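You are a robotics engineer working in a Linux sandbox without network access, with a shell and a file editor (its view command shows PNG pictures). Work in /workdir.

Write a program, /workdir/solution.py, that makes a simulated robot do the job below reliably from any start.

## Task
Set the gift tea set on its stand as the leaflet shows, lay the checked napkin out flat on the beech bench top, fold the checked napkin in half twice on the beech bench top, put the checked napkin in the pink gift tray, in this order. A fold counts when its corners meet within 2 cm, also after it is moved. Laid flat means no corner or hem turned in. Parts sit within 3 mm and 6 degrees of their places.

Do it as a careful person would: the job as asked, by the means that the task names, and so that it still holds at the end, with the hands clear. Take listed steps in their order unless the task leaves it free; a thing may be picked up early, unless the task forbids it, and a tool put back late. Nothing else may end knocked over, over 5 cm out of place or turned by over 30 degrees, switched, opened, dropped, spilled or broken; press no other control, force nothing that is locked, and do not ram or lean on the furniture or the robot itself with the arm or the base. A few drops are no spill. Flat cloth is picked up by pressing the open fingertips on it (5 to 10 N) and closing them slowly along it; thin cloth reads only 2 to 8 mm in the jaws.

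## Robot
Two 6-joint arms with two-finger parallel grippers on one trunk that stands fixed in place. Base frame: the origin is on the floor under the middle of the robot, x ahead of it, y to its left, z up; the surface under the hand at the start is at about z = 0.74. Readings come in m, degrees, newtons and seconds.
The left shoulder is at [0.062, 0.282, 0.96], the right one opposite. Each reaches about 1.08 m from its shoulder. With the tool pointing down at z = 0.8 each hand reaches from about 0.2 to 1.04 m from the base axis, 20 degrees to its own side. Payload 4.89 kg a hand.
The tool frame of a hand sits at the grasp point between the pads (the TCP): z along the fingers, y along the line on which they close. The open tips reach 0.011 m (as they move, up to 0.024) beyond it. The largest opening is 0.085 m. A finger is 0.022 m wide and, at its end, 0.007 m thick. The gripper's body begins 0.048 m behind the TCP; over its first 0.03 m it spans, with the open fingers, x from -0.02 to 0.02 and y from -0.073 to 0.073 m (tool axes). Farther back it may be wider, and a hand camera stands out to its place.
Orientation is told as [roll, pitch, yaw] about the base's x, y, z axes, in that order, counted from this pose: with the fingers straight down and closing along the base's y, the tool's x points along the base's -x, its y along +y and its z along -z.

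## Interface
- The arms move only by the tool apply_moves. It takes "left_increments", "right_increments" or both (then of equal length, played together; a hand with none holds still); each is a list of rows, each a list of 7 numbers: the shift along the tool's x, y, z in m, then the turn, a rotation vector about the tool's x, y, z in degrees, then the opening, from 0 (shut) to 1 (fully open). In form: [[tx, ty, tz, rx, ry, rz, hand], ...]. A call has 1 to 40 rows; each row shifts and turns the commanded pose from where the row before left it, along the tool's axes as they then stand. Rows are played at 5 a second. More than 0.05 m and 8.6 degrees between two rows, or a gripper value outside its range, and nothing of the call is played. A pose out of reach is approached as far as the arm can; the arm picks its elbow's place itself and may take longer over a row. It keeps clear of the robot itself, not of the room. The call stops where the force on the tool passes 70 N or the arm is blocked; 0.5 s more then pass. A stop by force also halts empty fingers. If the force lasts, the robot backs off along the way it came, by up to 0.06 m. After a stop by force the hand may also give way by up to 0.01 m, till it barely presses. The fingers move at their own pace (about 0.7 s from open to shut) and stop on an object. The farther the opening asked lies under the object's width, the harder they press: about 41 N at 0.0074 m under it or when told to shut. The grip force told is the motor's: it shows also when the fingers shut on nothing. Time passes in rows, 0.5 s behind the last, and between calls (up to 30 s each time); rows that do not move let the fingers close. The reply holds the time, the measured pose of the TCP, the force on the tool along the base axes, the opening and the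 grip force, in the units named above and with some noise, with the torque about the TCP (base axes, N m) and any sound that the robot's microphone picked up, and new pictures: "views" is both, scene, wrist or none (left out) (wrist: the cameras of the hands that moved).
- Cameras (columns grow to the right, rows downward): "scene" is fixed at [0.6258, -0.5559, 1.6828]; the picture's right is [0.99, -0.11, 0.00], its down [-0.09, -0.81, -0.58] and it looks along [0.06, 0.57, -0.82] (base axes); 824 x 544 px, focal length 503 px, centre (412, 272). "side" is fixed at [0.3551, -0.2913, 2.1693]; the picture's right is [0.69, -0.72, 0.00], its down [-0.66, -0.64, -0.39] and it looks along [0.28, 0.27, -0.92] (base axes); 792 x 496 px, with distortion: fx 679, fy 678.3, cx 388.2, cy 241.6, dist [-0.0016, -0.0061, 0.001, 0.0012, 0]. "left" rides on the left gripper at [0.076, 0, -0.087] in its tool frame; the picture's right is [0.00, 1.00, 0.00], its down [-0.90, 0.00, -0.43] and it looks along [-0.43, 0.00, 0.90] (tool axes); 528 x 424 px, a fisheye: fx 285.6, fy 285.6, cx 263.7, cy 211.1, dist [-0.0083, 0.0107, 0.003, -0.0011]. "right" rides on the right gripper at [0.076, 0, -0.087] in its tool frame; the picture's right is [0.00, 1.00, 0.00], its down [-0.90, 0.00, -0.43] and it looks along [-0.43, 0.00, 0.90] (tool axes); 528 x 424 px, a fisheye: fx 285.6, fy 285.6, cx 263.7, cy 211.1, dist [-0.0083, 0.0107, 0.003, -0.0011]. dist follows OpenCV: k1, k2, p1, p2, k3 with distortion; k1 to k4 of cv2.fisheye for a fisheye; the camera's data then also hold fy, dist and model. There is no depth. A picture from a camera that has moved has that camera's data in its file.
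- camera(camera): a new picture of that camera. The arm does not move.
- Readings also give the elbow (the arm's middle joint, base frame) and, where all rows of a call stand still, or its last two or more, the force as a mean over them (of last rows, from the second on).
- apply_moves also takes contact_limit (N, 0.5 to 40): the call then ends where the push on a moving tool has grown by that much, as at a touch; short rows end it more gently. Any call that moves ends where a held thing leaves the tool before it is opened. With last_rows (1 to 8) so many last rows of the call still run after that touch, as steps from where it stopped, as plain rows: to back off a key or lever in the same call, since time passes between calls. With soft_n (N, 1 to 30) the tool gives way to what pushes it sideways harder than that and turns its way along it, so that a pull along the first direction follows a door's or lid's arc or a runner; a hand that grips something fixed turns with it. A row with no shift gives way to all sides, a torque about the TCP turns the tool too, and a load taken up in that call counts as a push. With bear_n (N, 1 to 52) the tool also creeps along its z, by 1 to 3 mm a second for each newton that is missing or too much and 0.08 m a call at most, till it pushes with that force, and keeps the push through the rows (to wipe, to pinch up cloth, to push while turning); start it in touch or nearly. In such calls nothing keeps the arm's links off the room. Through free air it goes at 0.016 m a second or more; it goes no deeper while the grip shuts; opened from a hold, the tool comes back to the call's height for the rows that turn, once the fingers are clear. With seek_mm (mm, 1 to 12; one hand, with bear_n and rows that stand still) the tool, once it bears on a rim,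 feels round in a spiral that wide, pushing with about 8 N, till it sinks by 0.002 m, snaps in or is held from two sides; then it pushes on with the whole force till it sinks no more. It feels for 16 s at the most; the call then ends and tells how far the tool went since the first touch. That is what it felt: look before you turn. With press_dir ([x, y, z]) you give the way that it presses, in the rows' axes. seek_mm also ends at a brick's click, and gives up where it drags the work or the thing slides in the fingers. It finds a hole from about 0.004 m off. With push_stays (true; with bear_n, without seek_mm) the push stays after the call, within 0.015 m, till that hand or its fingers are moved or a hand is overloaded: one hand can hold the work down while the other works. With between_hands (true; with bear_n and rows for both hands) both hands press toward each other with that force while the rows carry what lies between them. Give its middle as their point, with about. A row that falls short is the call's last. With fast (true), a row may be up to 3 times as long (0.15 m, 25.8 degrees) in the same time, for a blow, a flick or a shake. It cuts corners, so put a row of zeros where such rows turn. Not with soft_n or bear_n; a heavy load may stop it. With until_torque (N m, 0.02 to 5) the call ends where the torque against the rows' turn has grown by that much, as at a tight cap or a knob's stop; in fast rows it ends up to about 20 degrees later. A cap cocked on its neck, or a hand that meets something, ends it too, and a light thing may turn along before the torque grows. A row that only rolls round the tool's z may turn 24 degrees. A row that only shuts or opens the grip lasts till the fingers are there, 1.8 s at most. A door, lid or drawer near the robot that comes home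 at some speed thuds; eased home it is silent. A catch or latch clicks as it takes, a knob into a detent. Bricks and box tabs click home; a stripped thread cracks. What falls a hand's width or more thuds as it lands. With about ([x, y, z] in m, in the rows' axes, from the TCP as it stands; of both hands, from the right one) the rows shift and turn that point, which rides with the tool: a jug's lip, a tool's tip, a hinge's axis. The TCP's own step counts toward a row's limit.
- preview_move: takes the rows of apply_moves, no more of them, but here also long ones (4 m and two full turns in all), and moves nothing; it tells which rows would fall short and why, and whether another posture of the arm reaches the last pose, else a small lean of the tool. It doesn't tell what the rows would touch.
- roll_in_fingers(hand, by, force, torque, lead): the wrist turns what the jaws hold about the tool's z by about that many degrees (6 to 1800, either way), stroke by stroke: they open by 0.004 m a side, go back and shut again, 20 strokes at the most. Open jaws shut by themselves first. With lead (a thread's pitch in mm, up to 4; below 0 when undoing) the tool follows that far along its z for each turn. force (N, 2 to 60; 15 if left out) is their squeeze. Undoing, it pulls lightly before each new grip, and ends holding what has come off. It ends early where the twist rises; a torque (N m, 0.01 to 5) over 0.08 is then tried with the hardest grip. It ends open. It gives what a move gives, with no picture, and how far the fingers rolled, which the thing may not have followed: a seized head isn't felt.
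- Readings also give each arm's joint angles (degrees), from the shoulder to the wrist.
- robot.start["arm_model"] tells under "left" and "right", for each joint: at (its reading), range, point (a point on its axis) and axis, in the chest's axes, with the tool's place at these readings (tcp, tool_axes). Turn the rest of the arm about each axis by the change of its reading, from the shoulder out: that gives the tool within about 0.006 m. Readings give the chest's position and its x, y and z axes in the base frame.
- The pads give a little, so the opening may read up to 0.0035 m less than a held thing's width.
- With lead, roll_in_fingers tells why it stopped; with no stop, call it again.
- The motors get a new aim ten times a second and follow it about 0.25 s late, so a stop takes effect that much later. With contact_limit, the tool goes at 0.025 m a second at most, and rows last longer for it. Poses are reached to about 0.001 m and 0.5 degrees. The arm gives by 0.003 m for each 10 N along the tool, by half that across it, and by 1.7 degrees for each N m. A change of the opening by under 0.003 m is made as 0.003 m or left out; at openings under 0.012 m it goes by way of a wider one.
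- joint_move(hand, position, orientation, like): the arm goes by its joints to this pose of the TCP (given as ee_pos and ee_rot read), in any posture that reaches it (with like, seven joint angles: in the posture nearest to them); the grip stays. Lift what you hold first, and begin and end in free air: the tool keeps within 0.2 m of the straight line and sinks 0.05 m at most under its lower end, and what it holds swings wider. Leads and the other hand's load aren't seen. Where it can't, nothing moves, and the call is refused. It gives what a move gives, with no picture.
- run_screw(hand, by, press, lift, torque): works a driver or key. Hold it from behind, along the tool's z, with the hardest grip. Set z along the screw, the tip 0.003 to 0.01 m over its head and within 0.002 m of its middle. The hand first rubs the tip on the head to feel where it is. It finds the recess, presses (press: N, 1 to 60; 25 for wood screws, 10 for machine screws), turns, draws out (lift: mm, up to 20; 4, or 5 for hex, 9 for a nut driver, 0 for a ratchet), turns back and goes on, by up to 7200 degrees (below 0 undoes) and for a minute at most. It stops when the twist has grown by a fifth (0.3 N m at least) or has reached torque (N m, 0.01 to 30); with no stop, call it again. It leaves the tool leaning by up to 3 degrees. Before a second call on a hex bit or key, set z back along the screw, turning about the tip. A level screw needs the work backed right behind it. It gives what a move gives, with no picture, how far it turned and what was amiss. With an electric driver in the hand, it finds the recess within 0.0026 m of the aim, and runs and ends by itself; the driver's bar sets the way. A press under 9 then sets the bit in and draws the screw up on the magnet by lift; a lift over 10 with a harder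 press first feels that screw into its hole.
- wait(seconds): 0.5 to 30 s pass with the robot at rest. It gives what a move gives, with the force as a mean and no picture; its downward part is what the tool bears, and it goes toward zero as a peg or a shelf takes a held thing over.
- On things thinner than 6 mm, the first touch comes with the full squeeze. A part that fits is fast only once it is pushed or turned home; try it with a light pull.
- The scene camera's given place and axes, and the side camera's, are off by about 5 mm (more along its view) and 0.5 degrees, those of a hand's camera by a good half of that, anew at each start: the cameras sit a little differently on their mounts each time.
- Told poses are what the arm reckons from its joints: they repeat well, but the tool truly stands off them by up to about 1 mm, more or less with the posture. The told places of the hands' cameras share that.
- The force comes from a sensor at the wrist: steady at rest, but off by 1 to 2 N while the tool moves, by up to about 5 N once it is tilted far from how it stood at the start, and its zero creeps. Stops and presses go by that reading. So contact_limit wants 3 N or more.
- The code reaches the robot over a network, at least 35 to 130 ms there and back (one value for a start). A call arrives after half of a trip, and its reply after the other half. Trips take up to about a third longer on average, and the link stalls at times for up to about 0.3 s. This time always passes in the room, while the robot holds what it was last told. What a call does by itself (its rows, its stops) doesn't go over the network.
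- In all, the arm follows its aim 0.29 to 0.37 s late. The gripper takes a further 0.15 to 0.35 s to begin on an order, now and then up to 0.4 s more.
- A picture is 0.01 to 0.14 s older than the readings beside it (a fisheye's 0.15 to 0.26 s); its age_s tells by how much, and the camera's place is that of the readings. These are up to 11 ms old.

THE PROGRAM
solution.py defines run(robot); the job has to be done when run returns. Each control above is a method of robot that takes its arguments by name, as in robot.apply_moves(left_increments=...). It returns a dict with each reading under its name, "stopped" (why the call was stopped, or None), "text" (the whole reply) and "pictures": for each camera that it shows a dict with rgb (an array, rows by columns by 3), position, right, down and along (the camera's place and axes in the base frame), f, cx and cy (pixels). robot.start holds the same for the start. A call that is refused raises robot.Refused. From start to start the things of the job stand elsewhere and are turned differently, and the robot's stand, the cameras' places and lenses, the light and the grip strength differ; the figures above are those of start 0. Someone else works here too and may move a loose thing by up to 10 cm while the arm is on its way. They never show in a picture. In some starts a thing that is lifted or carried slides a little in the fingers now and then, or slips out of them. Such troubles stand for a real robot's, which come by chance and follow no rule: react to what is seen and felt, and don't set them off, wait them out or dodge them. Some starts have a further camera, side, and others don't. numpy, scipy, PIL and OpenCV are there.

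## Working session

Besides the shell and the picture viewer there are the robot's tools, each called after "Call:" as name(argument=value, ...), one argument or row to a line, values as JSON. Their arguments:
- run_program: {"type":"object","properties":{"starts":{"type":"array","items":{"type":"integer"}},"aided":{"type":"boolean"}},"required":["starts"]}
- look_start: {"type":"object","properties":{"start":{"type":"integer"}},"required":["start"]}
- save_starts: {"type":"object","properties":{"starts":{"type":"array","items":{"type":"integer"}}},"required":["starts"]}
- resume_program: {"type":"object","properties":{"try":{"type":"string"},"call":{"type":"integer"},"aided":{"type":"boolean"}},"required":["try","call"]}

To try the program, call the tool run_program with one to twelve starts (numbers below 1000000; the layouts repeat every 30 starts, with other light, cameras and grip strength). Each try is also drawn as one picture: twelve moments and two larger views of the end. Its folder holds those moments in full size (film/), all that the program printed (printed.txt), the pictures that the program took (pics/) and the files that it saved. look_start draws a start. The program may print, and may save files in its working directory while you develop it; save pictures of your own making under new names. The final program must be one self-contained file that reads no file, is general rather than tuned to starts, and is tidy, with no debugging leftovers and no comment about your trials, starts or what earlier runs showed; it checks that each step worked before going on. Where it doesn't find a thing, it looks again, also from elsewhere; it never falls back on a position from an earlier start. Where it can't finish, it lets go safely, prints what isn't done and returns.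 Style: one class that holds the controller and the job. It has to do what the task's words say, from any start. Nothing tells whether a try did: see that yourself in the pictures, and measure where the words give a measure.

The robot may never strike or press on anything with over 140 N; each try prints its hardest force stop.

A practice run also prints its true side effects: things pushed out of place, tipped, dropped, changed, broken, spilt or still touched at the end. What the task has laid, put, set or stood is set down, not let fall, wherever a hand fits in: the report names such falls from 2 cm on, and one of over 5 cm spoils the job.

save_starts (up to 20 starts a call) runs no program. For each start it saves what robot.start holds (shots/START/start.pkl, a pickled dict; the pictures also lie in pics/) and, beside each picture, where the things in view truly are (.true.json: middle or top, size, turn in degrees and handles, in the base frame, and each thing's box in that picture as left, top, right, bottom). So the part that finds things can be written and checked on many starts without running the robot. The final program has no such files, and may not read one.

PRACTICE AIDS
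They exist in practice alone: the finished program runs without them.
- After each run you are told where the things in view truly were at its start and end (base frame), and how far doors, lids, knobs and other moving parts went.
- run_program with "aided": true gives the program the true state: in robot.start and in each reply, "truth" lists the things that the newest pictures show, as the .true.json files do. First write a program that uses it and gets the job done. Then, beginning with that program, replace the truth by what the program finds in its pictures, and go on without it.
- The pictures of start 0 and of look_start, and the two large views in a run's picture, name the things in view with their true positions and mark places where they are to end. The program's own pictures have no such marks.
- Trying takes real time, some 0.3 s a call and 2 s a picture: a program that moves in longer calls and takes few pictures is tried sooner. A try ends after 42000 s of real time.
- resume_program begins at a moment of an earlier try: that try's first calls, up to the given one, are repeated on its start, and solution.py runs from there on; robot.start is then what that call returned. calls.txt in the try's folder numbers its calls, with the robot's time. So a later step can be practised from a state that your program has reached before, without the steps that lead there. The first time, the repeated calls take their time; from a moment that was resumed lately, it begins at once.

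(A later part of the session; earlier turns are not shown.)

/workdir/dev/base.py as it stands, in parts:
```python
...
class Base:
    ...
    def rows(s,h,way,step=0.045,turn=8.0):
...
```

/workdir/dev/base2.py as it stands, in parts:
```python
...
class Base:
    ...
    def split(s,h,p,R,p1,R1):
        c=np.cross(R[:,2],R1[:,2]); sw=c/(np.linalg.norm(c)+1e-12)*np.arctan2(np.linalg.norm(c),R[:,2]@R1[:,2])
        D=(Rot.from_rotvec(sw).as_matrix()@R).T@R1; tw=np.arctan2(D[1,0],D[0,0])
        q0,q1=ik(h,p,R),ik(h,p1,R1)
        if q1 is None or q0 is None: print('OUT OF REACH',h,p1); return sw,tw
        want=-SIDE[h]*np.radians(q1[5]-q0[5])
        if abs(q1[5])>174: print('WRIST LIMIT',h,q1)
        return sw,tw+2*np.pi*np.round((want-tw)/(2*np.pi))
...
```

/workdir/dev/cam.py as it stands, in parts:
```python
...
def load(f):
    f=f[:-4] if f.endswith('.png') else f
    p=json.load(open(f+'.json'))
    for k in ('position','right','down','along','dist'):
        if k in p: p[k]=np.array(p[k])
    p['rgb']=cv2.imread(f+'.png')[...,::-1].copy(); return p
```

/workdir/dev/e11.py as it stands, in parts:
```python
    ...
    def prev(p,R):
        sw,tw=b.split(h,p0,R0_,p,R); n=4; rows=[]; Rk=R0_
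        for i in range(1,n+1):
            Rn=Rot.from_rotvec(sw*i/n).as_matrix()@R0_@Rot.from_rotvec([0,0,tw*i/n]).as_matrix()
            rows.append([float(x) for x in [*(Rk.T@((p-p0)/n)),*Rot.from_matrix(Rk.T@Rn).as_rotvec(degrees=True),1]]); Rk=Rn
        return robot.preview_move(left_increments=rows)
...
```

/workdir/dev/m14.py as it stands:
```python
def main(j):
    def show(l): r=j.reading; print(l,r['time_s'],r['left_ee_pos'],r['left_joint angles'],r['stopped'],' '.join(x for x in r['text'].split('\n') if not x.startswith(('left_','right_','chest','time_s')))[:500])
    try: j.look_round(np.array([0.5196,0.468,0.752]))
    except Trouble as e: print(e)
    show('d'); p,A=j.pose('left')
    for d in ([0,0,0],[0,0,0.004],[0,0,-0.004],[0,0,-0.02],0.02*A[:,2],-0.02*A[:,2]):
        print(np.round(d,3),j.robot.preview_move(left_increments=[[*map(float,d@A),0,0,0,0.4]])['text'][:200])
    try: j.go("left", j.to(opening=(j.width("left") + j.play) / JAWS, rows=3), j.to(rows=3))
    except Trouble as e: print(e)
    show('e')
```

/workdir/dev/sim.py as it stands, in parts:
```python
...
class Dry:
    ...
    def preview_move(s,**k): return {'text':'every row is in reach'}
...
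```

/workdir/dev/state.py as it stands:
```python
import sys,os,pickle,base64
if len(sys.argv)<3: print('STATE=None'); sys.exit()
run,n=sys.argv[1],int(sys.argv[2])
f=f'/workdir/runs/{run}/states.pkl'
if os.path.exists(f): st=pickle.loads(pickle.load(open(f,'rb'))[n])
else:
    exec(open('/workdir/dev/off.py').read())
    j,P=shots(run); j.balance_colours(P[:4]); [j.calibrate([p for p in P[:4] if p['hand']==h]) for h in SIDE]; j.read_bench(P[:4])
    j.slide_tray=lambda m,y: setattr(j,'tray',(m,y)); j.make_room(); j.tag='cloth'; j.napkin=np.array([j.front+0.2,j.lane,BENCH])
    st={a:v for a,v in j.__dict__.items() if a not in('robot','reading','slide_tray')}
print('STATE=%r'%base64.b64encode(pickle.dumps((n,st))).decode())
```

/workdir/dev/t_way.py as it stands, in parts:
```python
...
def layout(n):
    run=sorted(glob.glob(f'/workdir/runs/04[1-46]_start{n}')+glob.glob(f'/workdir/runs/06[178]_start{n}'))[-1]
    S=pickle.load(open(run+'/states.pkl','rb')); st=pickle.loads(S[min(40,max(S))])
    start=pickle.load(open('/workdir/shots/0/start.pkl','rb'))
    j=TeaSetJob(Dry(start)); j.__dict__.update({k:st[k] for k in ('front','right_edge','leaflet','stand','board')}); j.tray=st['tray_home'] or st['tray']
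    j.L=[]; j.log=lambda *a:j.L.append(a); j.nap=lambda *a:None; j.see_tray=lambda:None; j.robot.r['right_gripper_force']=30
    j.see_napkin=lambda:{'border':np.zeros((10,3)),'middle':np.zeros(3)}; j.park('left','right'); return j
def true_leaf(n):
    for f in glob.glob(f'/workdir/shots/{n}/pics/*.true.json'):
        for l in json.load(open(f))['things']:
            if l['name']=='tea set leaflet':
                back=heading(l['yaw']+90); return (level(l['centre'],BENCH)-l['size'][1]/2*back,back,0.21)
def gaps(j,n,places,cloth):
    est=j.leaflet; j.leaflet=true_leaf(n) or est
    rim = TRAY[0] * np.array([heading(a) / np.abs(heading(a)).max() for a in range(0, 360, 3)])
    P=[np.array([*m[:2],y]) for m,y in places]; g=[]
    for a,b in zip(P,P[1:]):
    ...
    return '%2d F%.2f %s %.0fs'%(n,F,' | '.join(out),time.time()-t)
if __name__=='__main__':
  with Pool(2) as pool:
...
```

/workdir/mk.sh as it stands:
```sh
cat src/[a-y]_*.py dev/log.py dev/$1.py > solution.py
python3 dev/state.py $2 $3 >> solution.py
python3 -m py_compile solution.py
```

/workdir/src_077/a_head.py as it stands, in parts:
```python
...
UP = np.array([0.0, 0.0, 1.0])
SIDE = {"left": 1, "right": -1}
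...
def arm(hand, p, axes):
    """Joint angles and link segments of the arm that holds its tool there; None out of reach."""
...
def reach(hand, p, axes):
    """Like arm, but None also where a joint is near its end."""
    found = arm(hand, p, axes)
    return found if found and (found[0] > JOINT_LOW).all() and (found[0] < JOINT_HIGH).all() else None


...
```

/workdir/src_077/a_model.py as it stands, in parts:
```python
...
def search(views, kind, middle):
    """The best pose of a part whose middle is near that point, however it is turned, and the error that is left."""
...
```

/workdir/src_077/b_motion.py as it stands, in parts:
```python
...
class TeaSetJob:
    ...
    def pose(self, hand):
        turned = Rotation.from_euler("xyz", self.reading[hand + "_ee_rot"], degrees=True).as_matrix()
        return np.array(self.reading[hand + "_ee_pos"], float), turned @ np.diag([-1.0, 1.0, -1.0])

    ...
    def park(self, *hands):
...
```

Call:
resume_program(
  try="077_start100",
  call=183,
  aided=true,
)

```text
start 100: the program ran to its end; ended at 395 s after 8 calls; force stops 1, the hardest at 263 N; side effects: pressed on beech bench with the arm or base; picture: runs/081_start100/film.png
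truly, at the start (base frame, m): tea set stand middle [0.451, 0.258, 0.747], turned -87.0 degrees; gift teapot middle [0.583, 0.314, 0.777], turned -1.0 degrees; coiled teapot lid middle [0.655, 0.184, 0.759], turned -87.0 degrees; gift teacup middle [0.667, 0.13, 0.764], turned 126.0 degrees; gift teacup middle [0.654, 0.352, 0.764], turned 75.0 degrees; gift teacup middle [0.539, 0.202, 0.757], turned -61.0 degrees; gift teacup middle [0.722, 0.238, 0.752], turned 105.0 degrees; checked napkin middle [0.605, -0.021, 0.757], its own corners [[0.552, -0.023, 0.742], [0.643, -0.092, 0.742], [0.718, -0.012, 0.741], [0.515, 0.076, 0.741]], 33% lying open; beech bench top top [0.73, 0.145, 0.74], turned -90.0 degrees; tray top [0.493, -0.258, 0.744], turned -90.0 degrees; board of tea things middle [0.62, 0.234, 0.746], turned -87.0 degrees; pink gift tray middle [0.493, -0.258, 0.751], turned -90.0 degrees; tea set leaflet middle [0.958, 0.188, 0.873], turned -75.0 degrees
truly, at the end (base frame, m): tea set stand middle [0.522, 0.263, 0.798], turned -85.0 degrees; gift teapot middle [0.747, 0.293, 0.76], turned 161.0 degrees; coiled teapot lid middle [0.907, 0.206, 0.762], turned 67.0 degrees; gift teacup middle [0.596, 0.24, 0.884], turned -52.0 degrees; gift teacup middle [0.539, 0.325, 0.79], turned 140.0 degrees; gift teacup middle [0.558, 0.466, 0.751], turned 103.0 degrees; checked napkin middle [0.605, -0.021, 0.757], its own corners [[0.552, -0.023, 0.742], [0.643, -0.092, 0.742], [0.718, -0.012, 0.741], [0.515, 0.076, 0.741]], 33% lying open; beech bench top top [0.73, 0.145, 0.74], turned -90.0 degrees; tray top [0.493, -0.258, 0.744], turned -90.0 degrees; pink gift tray middle [0.493, -0.258, 0.751], turned -90.0 degrees; board of tea things middle [0.849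, 0.227, 0.746], turned -87.0 degrees; tea set leaflet middle [1.018, 0.184, 0.873], turned -87.0 degrees
the left hand fell short of its place
d 392.2 [0.5103, 0.4202, 0.8144] [11.3, 38.4, 0.0, 130.5, 170.0, 156.7, -95.2] None left hand out of reach, approached as far as the arm can: row 1 (row 1: the arm would meet the robot's body; short by 0.009 m and 0.0 degrees) left joints allow a turn about the tool's z of: [20.0, -140.0]
[0 0 0] every row is in reach
[0.    0.    0.004] every row is in reach
[ 0.     0.    -0.004] every row is in reach
[ 0.    0.   -0.02] every row is in reach
[ 0.004  0.018 -0.008] left hand would fall short: row 1 (row 1: the arm would meet the robot's body; short by 0.02 m and 0.0 degrees; another posture of the arm reaches the last pose)
[-0.004 -0.018  0.008] every row is in reach
a move was stopped: stopped in row 1 (left hand): the force on the tool passed its limit at 263 N (the readings are from after the stop); the commanded pose is now the measured one
e 394.7 [0.6674, 0.4701, 0.8317] [5.1, 60.0, 0.0, 100.0, 190.7, 172.2, -85.6] stopped in row 1 (left hand): the force on the tool passed its limit at 263 N (the readings are from after the stop); the commanded pose is now the measured one left joints allow a turn about the tool's z of: [0.0, -120.0] the left forearm leant on something, up to 701 N hardest press of base, trunk or arm so far: 491 N stops so far: 1, the hardest at 263 N stopped in row 1 (left hand): the force on the tool passed its limit at 263 N (the readings are from after the stop); the commanded pose is now the measured one
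```

```bash
cd /workdir && cat > dev/fk.py <<'E'
def fk(hand,q):
    side=SIDE[hand]; j1,j2,j3,j4,j5,j6=np.radians(q); pan=-side*j1; out=np.array([np.cos(pan),np.sin(pan),0]); inward=side*np.array([out[1],-out[0],0])
    u=.425*np.sin(j2)+.392*np.sin(j2+j3); v=.425*np.cos(j2)+.392*np.cos(j2+j3); b=j4-j2-j3; bend=np.cos(b)*out+np.sin(b)*UP
    wrist=np.array([0.06,0.42*side,0.96])+u*out+v*UP+0.134*inward+0.1*bend; z=np.cos(j5)*inward+np.sin(j5)*side*np.cross(bend,inward)
    x=-np.cos(j6)*bend+np.sin(side*j6)*np.cross(z,bend); return wrist+0.242*z,np.column_stack([x,np.cross(z,x),z])
E
cat dev/fk.py > dev/m14.py; cat >> dev/m14.py <<'E'
def main(j):
    out=[]; t0=time.time()
    def test(hand,Q):
        now=j.pose(hand); q0=arm(hand,*now)[0]; Q=[q0+(Q[0]-q0)*f for f in np.linspace(0,1,7)[1:-1]]+list(Q); rows=[]
        for q in Q:
            p,A=fk(hand,q); rows.append([*map(float,(p-now[0])@now[1]),*map(float,Rotation.from_matrix(now[1].T@A).as_rotvec(degrees=True)),1.0]); now=p,A
        try: text=j.robot.r.preview_move(**{hand+'_increments':rows})['text']
        except j.robot.Refused as e: text='REFUSED '+str(e)
        out.append((hand,np.array(Q),text))
    for j4 in range(-60,266,15):
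        for j5 in (22,30,40,50,60,75,90,105,120,130,140,150,158):
            for s in (1,-1):
                if time.time()-t0<500: test('left',np.array([[-10,20,80,j4,j5,s*j6] for j6 in range(0,171,15)],float))
    pickle.dump(out,open('prev.pkl','wb')); print(len(out),time.time()-t0,j.robot.start['arm_model']['left'] if 'arm_model' in j.robot.start else '')
E
sh mk.sh m14 077_start100 12; python3 - <<'E'
exec(open('/workdir/dev/off.py').read()); exec(open('/workdir/dev/fk.py').read())
for h in SIDE: print(arm(h,*fk(h,[10,30,100,170,150,-95]))[0])
E
```

```text
[ 10.  30. 100. 170. 150. -95.]
[ 10.  30. 100. 170. 150. -95.]
```

Call:
resume_program(
  try="077_start100",
  call=12,
  aided=true,
)

```text
start 100: the program ran to its end; ended at 74 s after 572 calls; force stops 0; side effects: none; picture: runs/082_start100/film.png
truly, at the start (base frame, m): tea set stand middle [0.451, 0.258, 0.747], turned -87.0 degrees; gift teapot middle [0.583, 0.314, 0.777], turned -1.0 degrees; coiled teapot lid middle [0.655, 0.184, 0.759], turned -87.0 degrees; gift teacup middle [0.667, 0.13, 0.764], turned 126.0 degrees; gift teacup middle [0.654, 0.352, 0.764], turned 75.0 degrees; gift teacup middle [0.539, 0.202, 0.757], turned -61.0 degrees; gift teacup middle [0.722, 0.238, 0.752], turned 105.0 degrees; checked napkin middle [0.605, -0.021, 0.757], its own corners [[0.552, -0.023, 0.742], [0.643, -0.092, 0.742], [0.718, -0.012, 0.741], [0.515, 0.076, 0.741]], 33% lying open; beech bench top top [0.73, 0.145, 0.74], turned -90.0 degrees; tray top [0.493, -0.258, 0.744], turned -90.0 degrees; board of tea things middle [0.62, 0.234, 0.746], turned -87.0 degrees; pink gift tray middle [0.493, -0.258, 0.751], turned -90.0 degrees; tea set leaflet middle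 [0.958, 0.188, 0.873], turned -75.0 degrees
truly, at the end (base frame, m): tea set stand middle [0.451, 0.258, 0.747], turned -87.0 degrees; gift teapot middle [0.583, 0.314, 0.777], turned -1.0 degrees; coiled teapot lid middle [0.655, 0.184, 0.759], turned -87.0 degrees; gift teacup middle [0.667, 0.13, 0.764], turned 126.0 degrees; gift teacup middle [0.654, 0.352, 0.764], turned 75.0 degrees; gift teacup middle [0.539, 0.202, 0.757], turned -61.0 degrees; gift teacup middle [0.722, 0.238, 0.752], turned 105.0 degrees; checked napkin middle [0.605, -0.021, 0.757], its own corners [[0.552, -0.023, 0.742], [0.643, -0.092, 0.742], [0.718, -0.012, 0.741], [0.515, 0.076, 0.741]], 33% lying open; beech bench top top [0.73, 0.145, 0.74], turned -90.0 degrees; tray top [0.493, -0.258, 0.744], turned -90.0 degrees; board of tea things middle [0.62, 0.234, 0.746], turned -87.0 degrees; pink gift tray middle [0.493, -0.258, 0.751], turned -90.0 degrees
572 77.91596460342407 {'at': [0.81, 17.66, 0.0, 81.04, 98.63, 90.01, 0.85], 'range': [[-170.0, 170.0], [-95.0, 112.0], [0.0, 0.0], [2.0, 164.0], [-66.0, 273.0], [-170.0, 170.0], [-175.0, 175.0]], 'point': [[0.06, 0.42, 0.0], [0.058, 0.282, 0.0], [0.058, 0.282, 0.0], [0.1888, 0.4112, 0.405], [0.5762, 0.4057, 0.3457], [0.5744, 0.2787, 0.3457], [0.6743, 0.2773, 0.2456]], 'axis': [[0.0, 0.0, -1.0], [0.0142, 0.9999, 0.0], [0.0, 0.0, 0.0], [0.0142, 0.9999, 0.0], [-0.0142, -0.9999, 0.0], [0.9999, -0.0142, -0.0013], [0.0013, -0.0003, 1.0]], 'slides': [False, False, False, False, False, False, False], 'tcp': [0.6741, 0.2773, 0.1035], 'tool_axes': [[-1.0, -0.0005, 0.0013], [-0.0005, 1.0, 0.0003], [-0.0013, 0.0003, -1.0]]}
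```

```bash
cd /workdir && cat > dev/t_self.py <<'E'
exec(open('/workdir/dev/off.py').read()); exec(open('/workdir/dev/fk.py').read())
import re,collections
D=pickle.load(open('runs/082_start100/prev.pkl','rb'))
print(collections.Counter(re.sub(r'[\d.,]+ ?','',t)[:170] for _,_,t in D).most_common(8))
print([t for _,_,t in D if 'short' in t][::25][:4])
M={}
for h,Q,t in D:
    m=re.search(r'short: row ([\d, ]+)',t); bad=[int(x) for x in m[1].replace(',',' ').split()] if m else []
    M[int(Q[-1,3]),int(Q[-1,4]),int(np.sign(Q[-1,5]))]=('!' if bad and bad[0]<6 else '')+''.join('x' if i+1 in bad else '.' for i in range(5,len(Q))) if 'REF' not in t else 'R'
for j4 in range(-60,266,15):
    print(j4,' '.join('%d:%s|%s'%(j5,M[j4,j5,-1][::-1],M[j4,j5,1]) for j5 in (22,30,40,50,60,75,90,105,120,130,140,150,158) if set(M[j4,j5,1]+M[j4,j5,-1])!={'.'}))
E
python3 dev/t_self.py
```

```text
[('every row is in reach', 452), ("left hand would fall short: row (row : the arm would meet the robot's body; short by m and degrees; another posture of the arm reaches the last pose)", 109), ("left hand would fall short: row (row : the arm would meet the robot's body; short by m and degrees; no clear posture reaches the last pose from here; it does with the too", 11)]
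["left hand would fall short: row 5, 6, 7, 8, 9, 10, 11, 12, 13, 14, 15, 16, 17 (row 5: the arm would meet the robot's body; short by 0.087 m and 17.0 degrees; another posture of the arm reaches the last pose)", "left hand would fall short: row 6, 7, 8, 9, 10, 11, 12, 15, 16, 17 (row 6: the arm would meet the robot's body; short by 0.096 m and 19.0 degrees; another posture of the arm reaches the last pose)", "left hand would fall short: row 8, 9, 10, 11, 12, 13, 14, 15, 16, 17 (row 8: the arm would meet the robot's body; short by 0.0 m and 5.0 degrees; another posture of the arm reaches the last pose)", "left hand would fall short: row 12, 13, 14, 15, 16, 17 (row 12: the arm would meet the robot's body; short by 0.0 m and 8.0 degrees; another posture of the arm reaches the last pose)"]
-60 105:...xxxxxxxxx!|!xxxxxxxxxxxx 120:xxxxxxxxxxxx!|!xxxxxxxxxxxx 130:xxxxxxxxxxxx!|!xxxxxxxxxxxx 140:xxxxxxxxxxxx!|!xxxxxxxxxxxx 150:xxxxxxxxxxxx!|!xxxxxxxxxxxx 158:xxxxxxxxxxxx!|!xxxxxxxxxxxx
-45 105:x..xxxxxxxxx!|!xxxxxxxxxxxx 120:xxxxxxxxxxxx!|!xxxxxxxxxxxx 130:xxxxxxxxxxxx|xxxxxxxxxxxx 140:xxxxxxxxxxxx!|!xxxxxxxxxxxx 150:xxxxxxxxxxxx|xxxxxxxxxxxx 158:xxxxxxxxxxxx|xxxxxxxxxxxx
-30 105:xxx..xxxxxxx|xxxxxxxxxxxx 120:xxxxxxxxxxxx|xxxxxxxxxxxx 130:xxxxxxxxxxxx|xxxxxxxxxxxx 140:xxxxxxxxxxxx|xxxxxxxxxxxx 150:xxxxxxxxxxxx|xxxxxxxxxxxx 158:xxxxxxxxxxxx|xxxxxxxxxxxx
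-15 105:xxxx......xx|xxxxxxxxxxxx 120:xxxxxxxxxxxx|xxxxxxxxxxxx 130:xxxxxxxxxxxx|xxxxxxxxxxxx 140:xxxxxxxxxxxx|xxxxxxxxxxxx 150:xxxxxxxxxxx.|.xxxxxxxxxxx 158:xxxxxxxxxxx.|..xxxxxxxxxx
0 120:xxxxxx......|...xxxxxxxxx 130:xxxxxxxx....|..xxxxxxxxxx 140:xxxxxxxxx...|..xxxxxxxxxx 150:xxxxxxxx....|...xxxxxxxxx 158:xxxxxxxxx...|...xxxxxxxxx
15 140:xxxxxx......|...xxxxxxxxx 150:xxxxxxx.....|...xxxxxxxxx 158:xxxxxxxx....|...xxxxxxxxx
30 150:xxxxxx......|....xxxxxxxx 158:xxxxxxx.....|...xxxxxxxxx
45 158:xxxxxx......|..xxxxxxxxxx
60 158:xxxxxx......|..xxxxxxxxxx
75 150:xxxx........|...xxxxxxxxx 158:xxxxxx......|..xxxxxxxxxx
90 150:xxxxx.......|...xxxxxxxxx 158:xxxxxx......|..xxxxxxxxxx
105 150:xxxxx.......|...xxxxxxxxx 158:xxxxxx......|..xxxxxxxxxx
120 150:xxxxx.......|...xxxxxxxxx 158:xxxxxx......|..xxxxxxxxxx
135 150:xxxxx.......|...xxxxxxxxx 158:xxxxxx......|..xxxxxxxxxx
150 150:xxxxx.......|...xxxxxxxxx 158:xxxxxxx.....|...xxxxxxxxx
165 150:xxxxx.......|...xxxxxxxxx 158:xxxxxx......|...xxxxxxxxx
180 150:xxxxx.......|...xxxxxxxxx 158:xxxxxx......|...xxxxxxxxx
195 150:xxxxx.......|....xxxxxxxx 158:xxxxxx......|...xxxxxxxxx
210 158:xxxxxx......|..xxxxxxxxxx
225 158:xxxxxx......|.xxxxxxxxxxx
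240 150:xxxx........|.xxxxxxxxxxx 158:xxxxxx...xxx|xxxxxxxxxxxx
255 150:xxxxx...xxxx|xxxxxxxxxxxx 158:xxxxxxxxxxxx|xxxxxxxxxxxx
```

```bash
cd /workdir && python3 - <<'E'
s=open('dev/m14.py').read()
a=s.index("    for j4 in range"); b=s.index("    pickle.dump(out")
s=s[:a]+'''    j.park('left','right')
    for hand in SIDE:
      for j4 in (-15,0,15,30,45,60,90,120,150,180,210,240,260):
        for j6 in range(-165,166,15):
            test(hand,np.array([[-10,20,80,j4,j5,j6] for j5 in (np.arange(90,160,2) if j4<31 else np.arange(126,161,1))],float))
    for j3 in range(100,165,10):
      for j4 in range(-30,270,20):
        for j6 in (-150,-90,0,90):
            test('left',np.array([[-20,-10,j3,j4,j5,j6] for j5 in (*range(80,20,-10),*range(40,141,10))],float))
'''+s[b:].replace(",j.robot.start['arm_model']['left'] if 'arm_model' in j.robot.start else ''","")
open('dev/m14.py','w').write(s)
E
sh mk.sh m14 077_start100 12
```

```text
(no output)
```

Call:
resume_program(
  try="077_start100",
  call=12,
  aided=true,
)

```text
start 100: the program ran to its end; ended at 101 s after 1019 calls; force stops 0; side effects: none; picture: runs/083_start100/film.png
truly, at the start (base frame, m): tea set stand middle [0.451, 0.258, 0.747], turned -87.0 degrees; gift teapot middle [0.583, 0.314, 0.777], turned -1.0 degrees; coiled teapot lid middle [0.655, 0.184, 0.759], turned -87.0 degrees; gift teacup middle [0.667, 0.13, 0.764], turned 126.0 degrees; gift teacup middle [0.654, 0.352, 0.764], turned 75.0 degrees; gift teacup middle [0.539, 0.202, 0.757], turned -61.0 degrees; gift teacup middle [0.722, 0.238, 0.752], turned 105.0 degrees; checked napkin middle [0.605, -0.021, 0.757], its own corners [[0.552, -0.023, 0.742], [0.643, -0.092, 0.742], [0.718, -0.012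, 0.741], [0.515, 0.076, 0.741]], 33% lying open; beech bench top top [0.73, 0.145, 0.74], turned -90.0 degrees; tray top [0.493, -0.258, 0.744], turned -90.0 degrees; board of tea things middle [0.62, 0.234, 0.746], turned -87.0 degrees; pink gift tray middle [0.493, -0.258, 0.751], turned -90.0 degrees; tea set leaflet middle [0.958, 0.188, 0.873], turned -75.0 degrees
truly, at the end (base frame, m): tea set stand middle [0.451, 0.258, 0.747], turned -87.0 degrees; gift teapot middle [0.583, 0.314, 0.777], turned -1.0 degrees; coiled teapot lid middle [0.655, 0.184, 0.759], turned -87.0 degrees; gift teacup middle [0.667, 0.13, 0.764], turned 126.0 degrees; gift teacup middle [0.654, 0.352, 0.764], turned 75.0 degrees; gift teacup middle [0.539, 0.202, 0.757], turned -61.0 degrees; gift teacup middle [0.722, 0.238, 0.752], turned 105.0 degrees; checked napkin middle [0.605, -0.021, 0.757], its own corners [[0.552, -0.023, 0.742], [0.643, -0.092, 0.742], [0.718, -0.012, 0.741], [0.515, 0.076, 0.741]], 33% lying open; beech bench top top [0.73, 0.145, 0.74], turned -90.0 degrees; tray top [0.493, -0.258, 0.744], turned -90.0 degrees; pink gift tray middle [0.493, -0.258, 0.751], turned -90.0 degrees; board of tea things middle [0.62, 0.234, 0.746], turned -87.0 degrees
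1018 196.6962492465973
```

```bash
cd /workdir && cat > dev/t_self2.py <<'E'
exec(open('/workdir/dev/off.py').read()); exec(open('/workdir/dev/fk.py').read())
import re,collections
D=pickle.load(open('runs/083_start100/prev.pkl','rb')); M={}; N={}
for h,Q,t in D:
    m=re.search(r'short: row ([\d, ]+)',t); bad=[int(x) for x in m[1].replace(',',' ').split()] if m else []
    if Q[-1,2]==80: M[h,int(Q[-1,3]),int(Q[-1,5])]='  R' if 'REF' in t else '  .' if not bad else '  !' if bad[0]<6 else '%3d'%Q[bad[0]-1,4]
    else:
        ok=[Q[b-1,4] for b in bad if b>5 and reach(h,*fk(h,Q[b-1]))]; N.setdefault((int(Q[-1,2]),int(Q[-1,3])),[]).extend(ok)
if __name__=='__main__':
  print('      ',' '.join('%3d'%abs(k) for k in range(-165,166,15)))
  for h in SIDE:
    for j4 in (-15,0,15,30,45,60,90,120,150,180,210,240,260): print(h[0],'%4d'%j4,' '.join(M[h,j4,k] for k in range(-165,166,15)))
  for j3 in range(100,165,10): print(j3,' '.join('%d:%d-%d'%(j4,min(N[j3,j4]),max(N[j3,j4])) for j4 in range(-30,270,20) if N[j3,j4]))
E
python3 dev/t_self2.py
```

```text
       165 150 135 120 105  90  75  60  45  30  15   0  15  30  45  60  75  90 105 120 135 150 165
l  -15  98  98  98 104 106 110 112 114 116 118 106 100  98  98  98 104 106 110 112 114 116 118 106
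l    0   . 128 112 112 112 116 120 128 136   .   .   .   . 128 112 112 112 116 120 128 136   .   .
l   15   .   . 136 136 136 138 144 154   .   .   .   .   .   . 136 136 136 138 144 154   .   .   .
l   30   .   . 150 148 148 150 156   .   .   .   .   .   .   . 150 148 148 150 156   .   .   .   .
l   45   . 156 152 153 152 156   .   .   .   .   .   .   . 156 152 153 152 156   .   .   .   .   .
l   60   . 154 151 151 152 157   .   .   .   .   .   .   . 154 151 151 152 157   .   .   .   .   .
l   90   . 151 148 148 150 154   .   .   .   .   .   .   . 151 148 148 150 154   .   .   .   .   .
l  120   . 150 147 147 148 152 158   .   .   .   .   .   . 150 147 147 148 152 158   .   .   .   .
l  150   . 153 146 147 147 151 157   .   .   .   .   .   . 152 146 147 147 151 157   .   .   .   .
l  180   .   . 149 149 148 152 158   .   .   .   .   .   .   . 148 149 149 152 158   .   .   .   .
l  210   . 157 153 152 152 155   .   .   .   .   .   .   . 157 153 152 152 155   .   .   .   .   .
l  240 150 149 149 150 152 156   .   .   .   . 158 152 150 149 149 150 152 157   .   .   .   . 158
l  260 141 141 142 145 149 154 158 159 158 157 147 142 141 141 142 145 149 154 158 159 158 157 147
r  -15  98  98  98 102 106 110 112 114 116 118 106 100  98  98  98 102 106 110 112 114 116 118 104
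r    0   . 128 112 112 112 116 120 128 136   .   .   .   . 128 112 112 112 116 120 128 136   .   .
r   15   .   . 136 136 136 138 144 154   .   .   .   .   .   . 136 136 136 138 144 154   .   .   .
r   30   .   . 150 148 148 150 156   .   .   .   .   .   .   . 150 148 148 150 156   .   .   .   .
r   45   . 156 152 153 152 155   .   .   .   .   .   .   . 156 152 153 152 156   .   .   .   .   .
r   60   . 154 151 151 152 157   .   .   .   .   .   .   . 154 151 151 152 157   .   .   .   .   .
r   90   . 151 148 149 150 154 160   .   .   .   .   .   . 151 148 149 150 154 160   .   .   .   .
r  120   . 150 147 147 148 152 158   .   .   .   .   .   . 150 147 147 148 152 158   .   .   .   .
r  150   . 154 147 147 147 152 158   .   .   .   .   .   . 153 147 147 147 152 158   .   .   .   .
r  180   .   . 149 149 149 153 159   .   .   .   .   .   .   . 149 149 149 153 159   .   .   .   .
r  210   . 157 153 153 152 155   .   .   .   .   .   .   . 157 153 153 152 155   .   .   .   .   .
r  240 150 150 150 150 153 157   .   .   .   . 158 152 150 150 150 150 153 157   .   .   .   . 158
r  260 142 142 143 145 149 154 159 160 159 158 147 142 142 142 143 145 149 154 159 160 159 158 147
100 -30:100-140 -10:110-140 10:140-140
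110 -30:100-140 -10:110-140 10:140-140
120 -30:80-140 -10:90-140 10:140-140
130 -30:30-140 -10:30-140 10:30-140 30:30-140 50:50-140
140 -30:30-140 -10:30-140 10:30-140 30:30-140 50:30-140 70:30-140
150 -30:30-140 -10:30-140 10:30-140 30:30-140 50:30-140 70:30-140 90:30-140
160 
```

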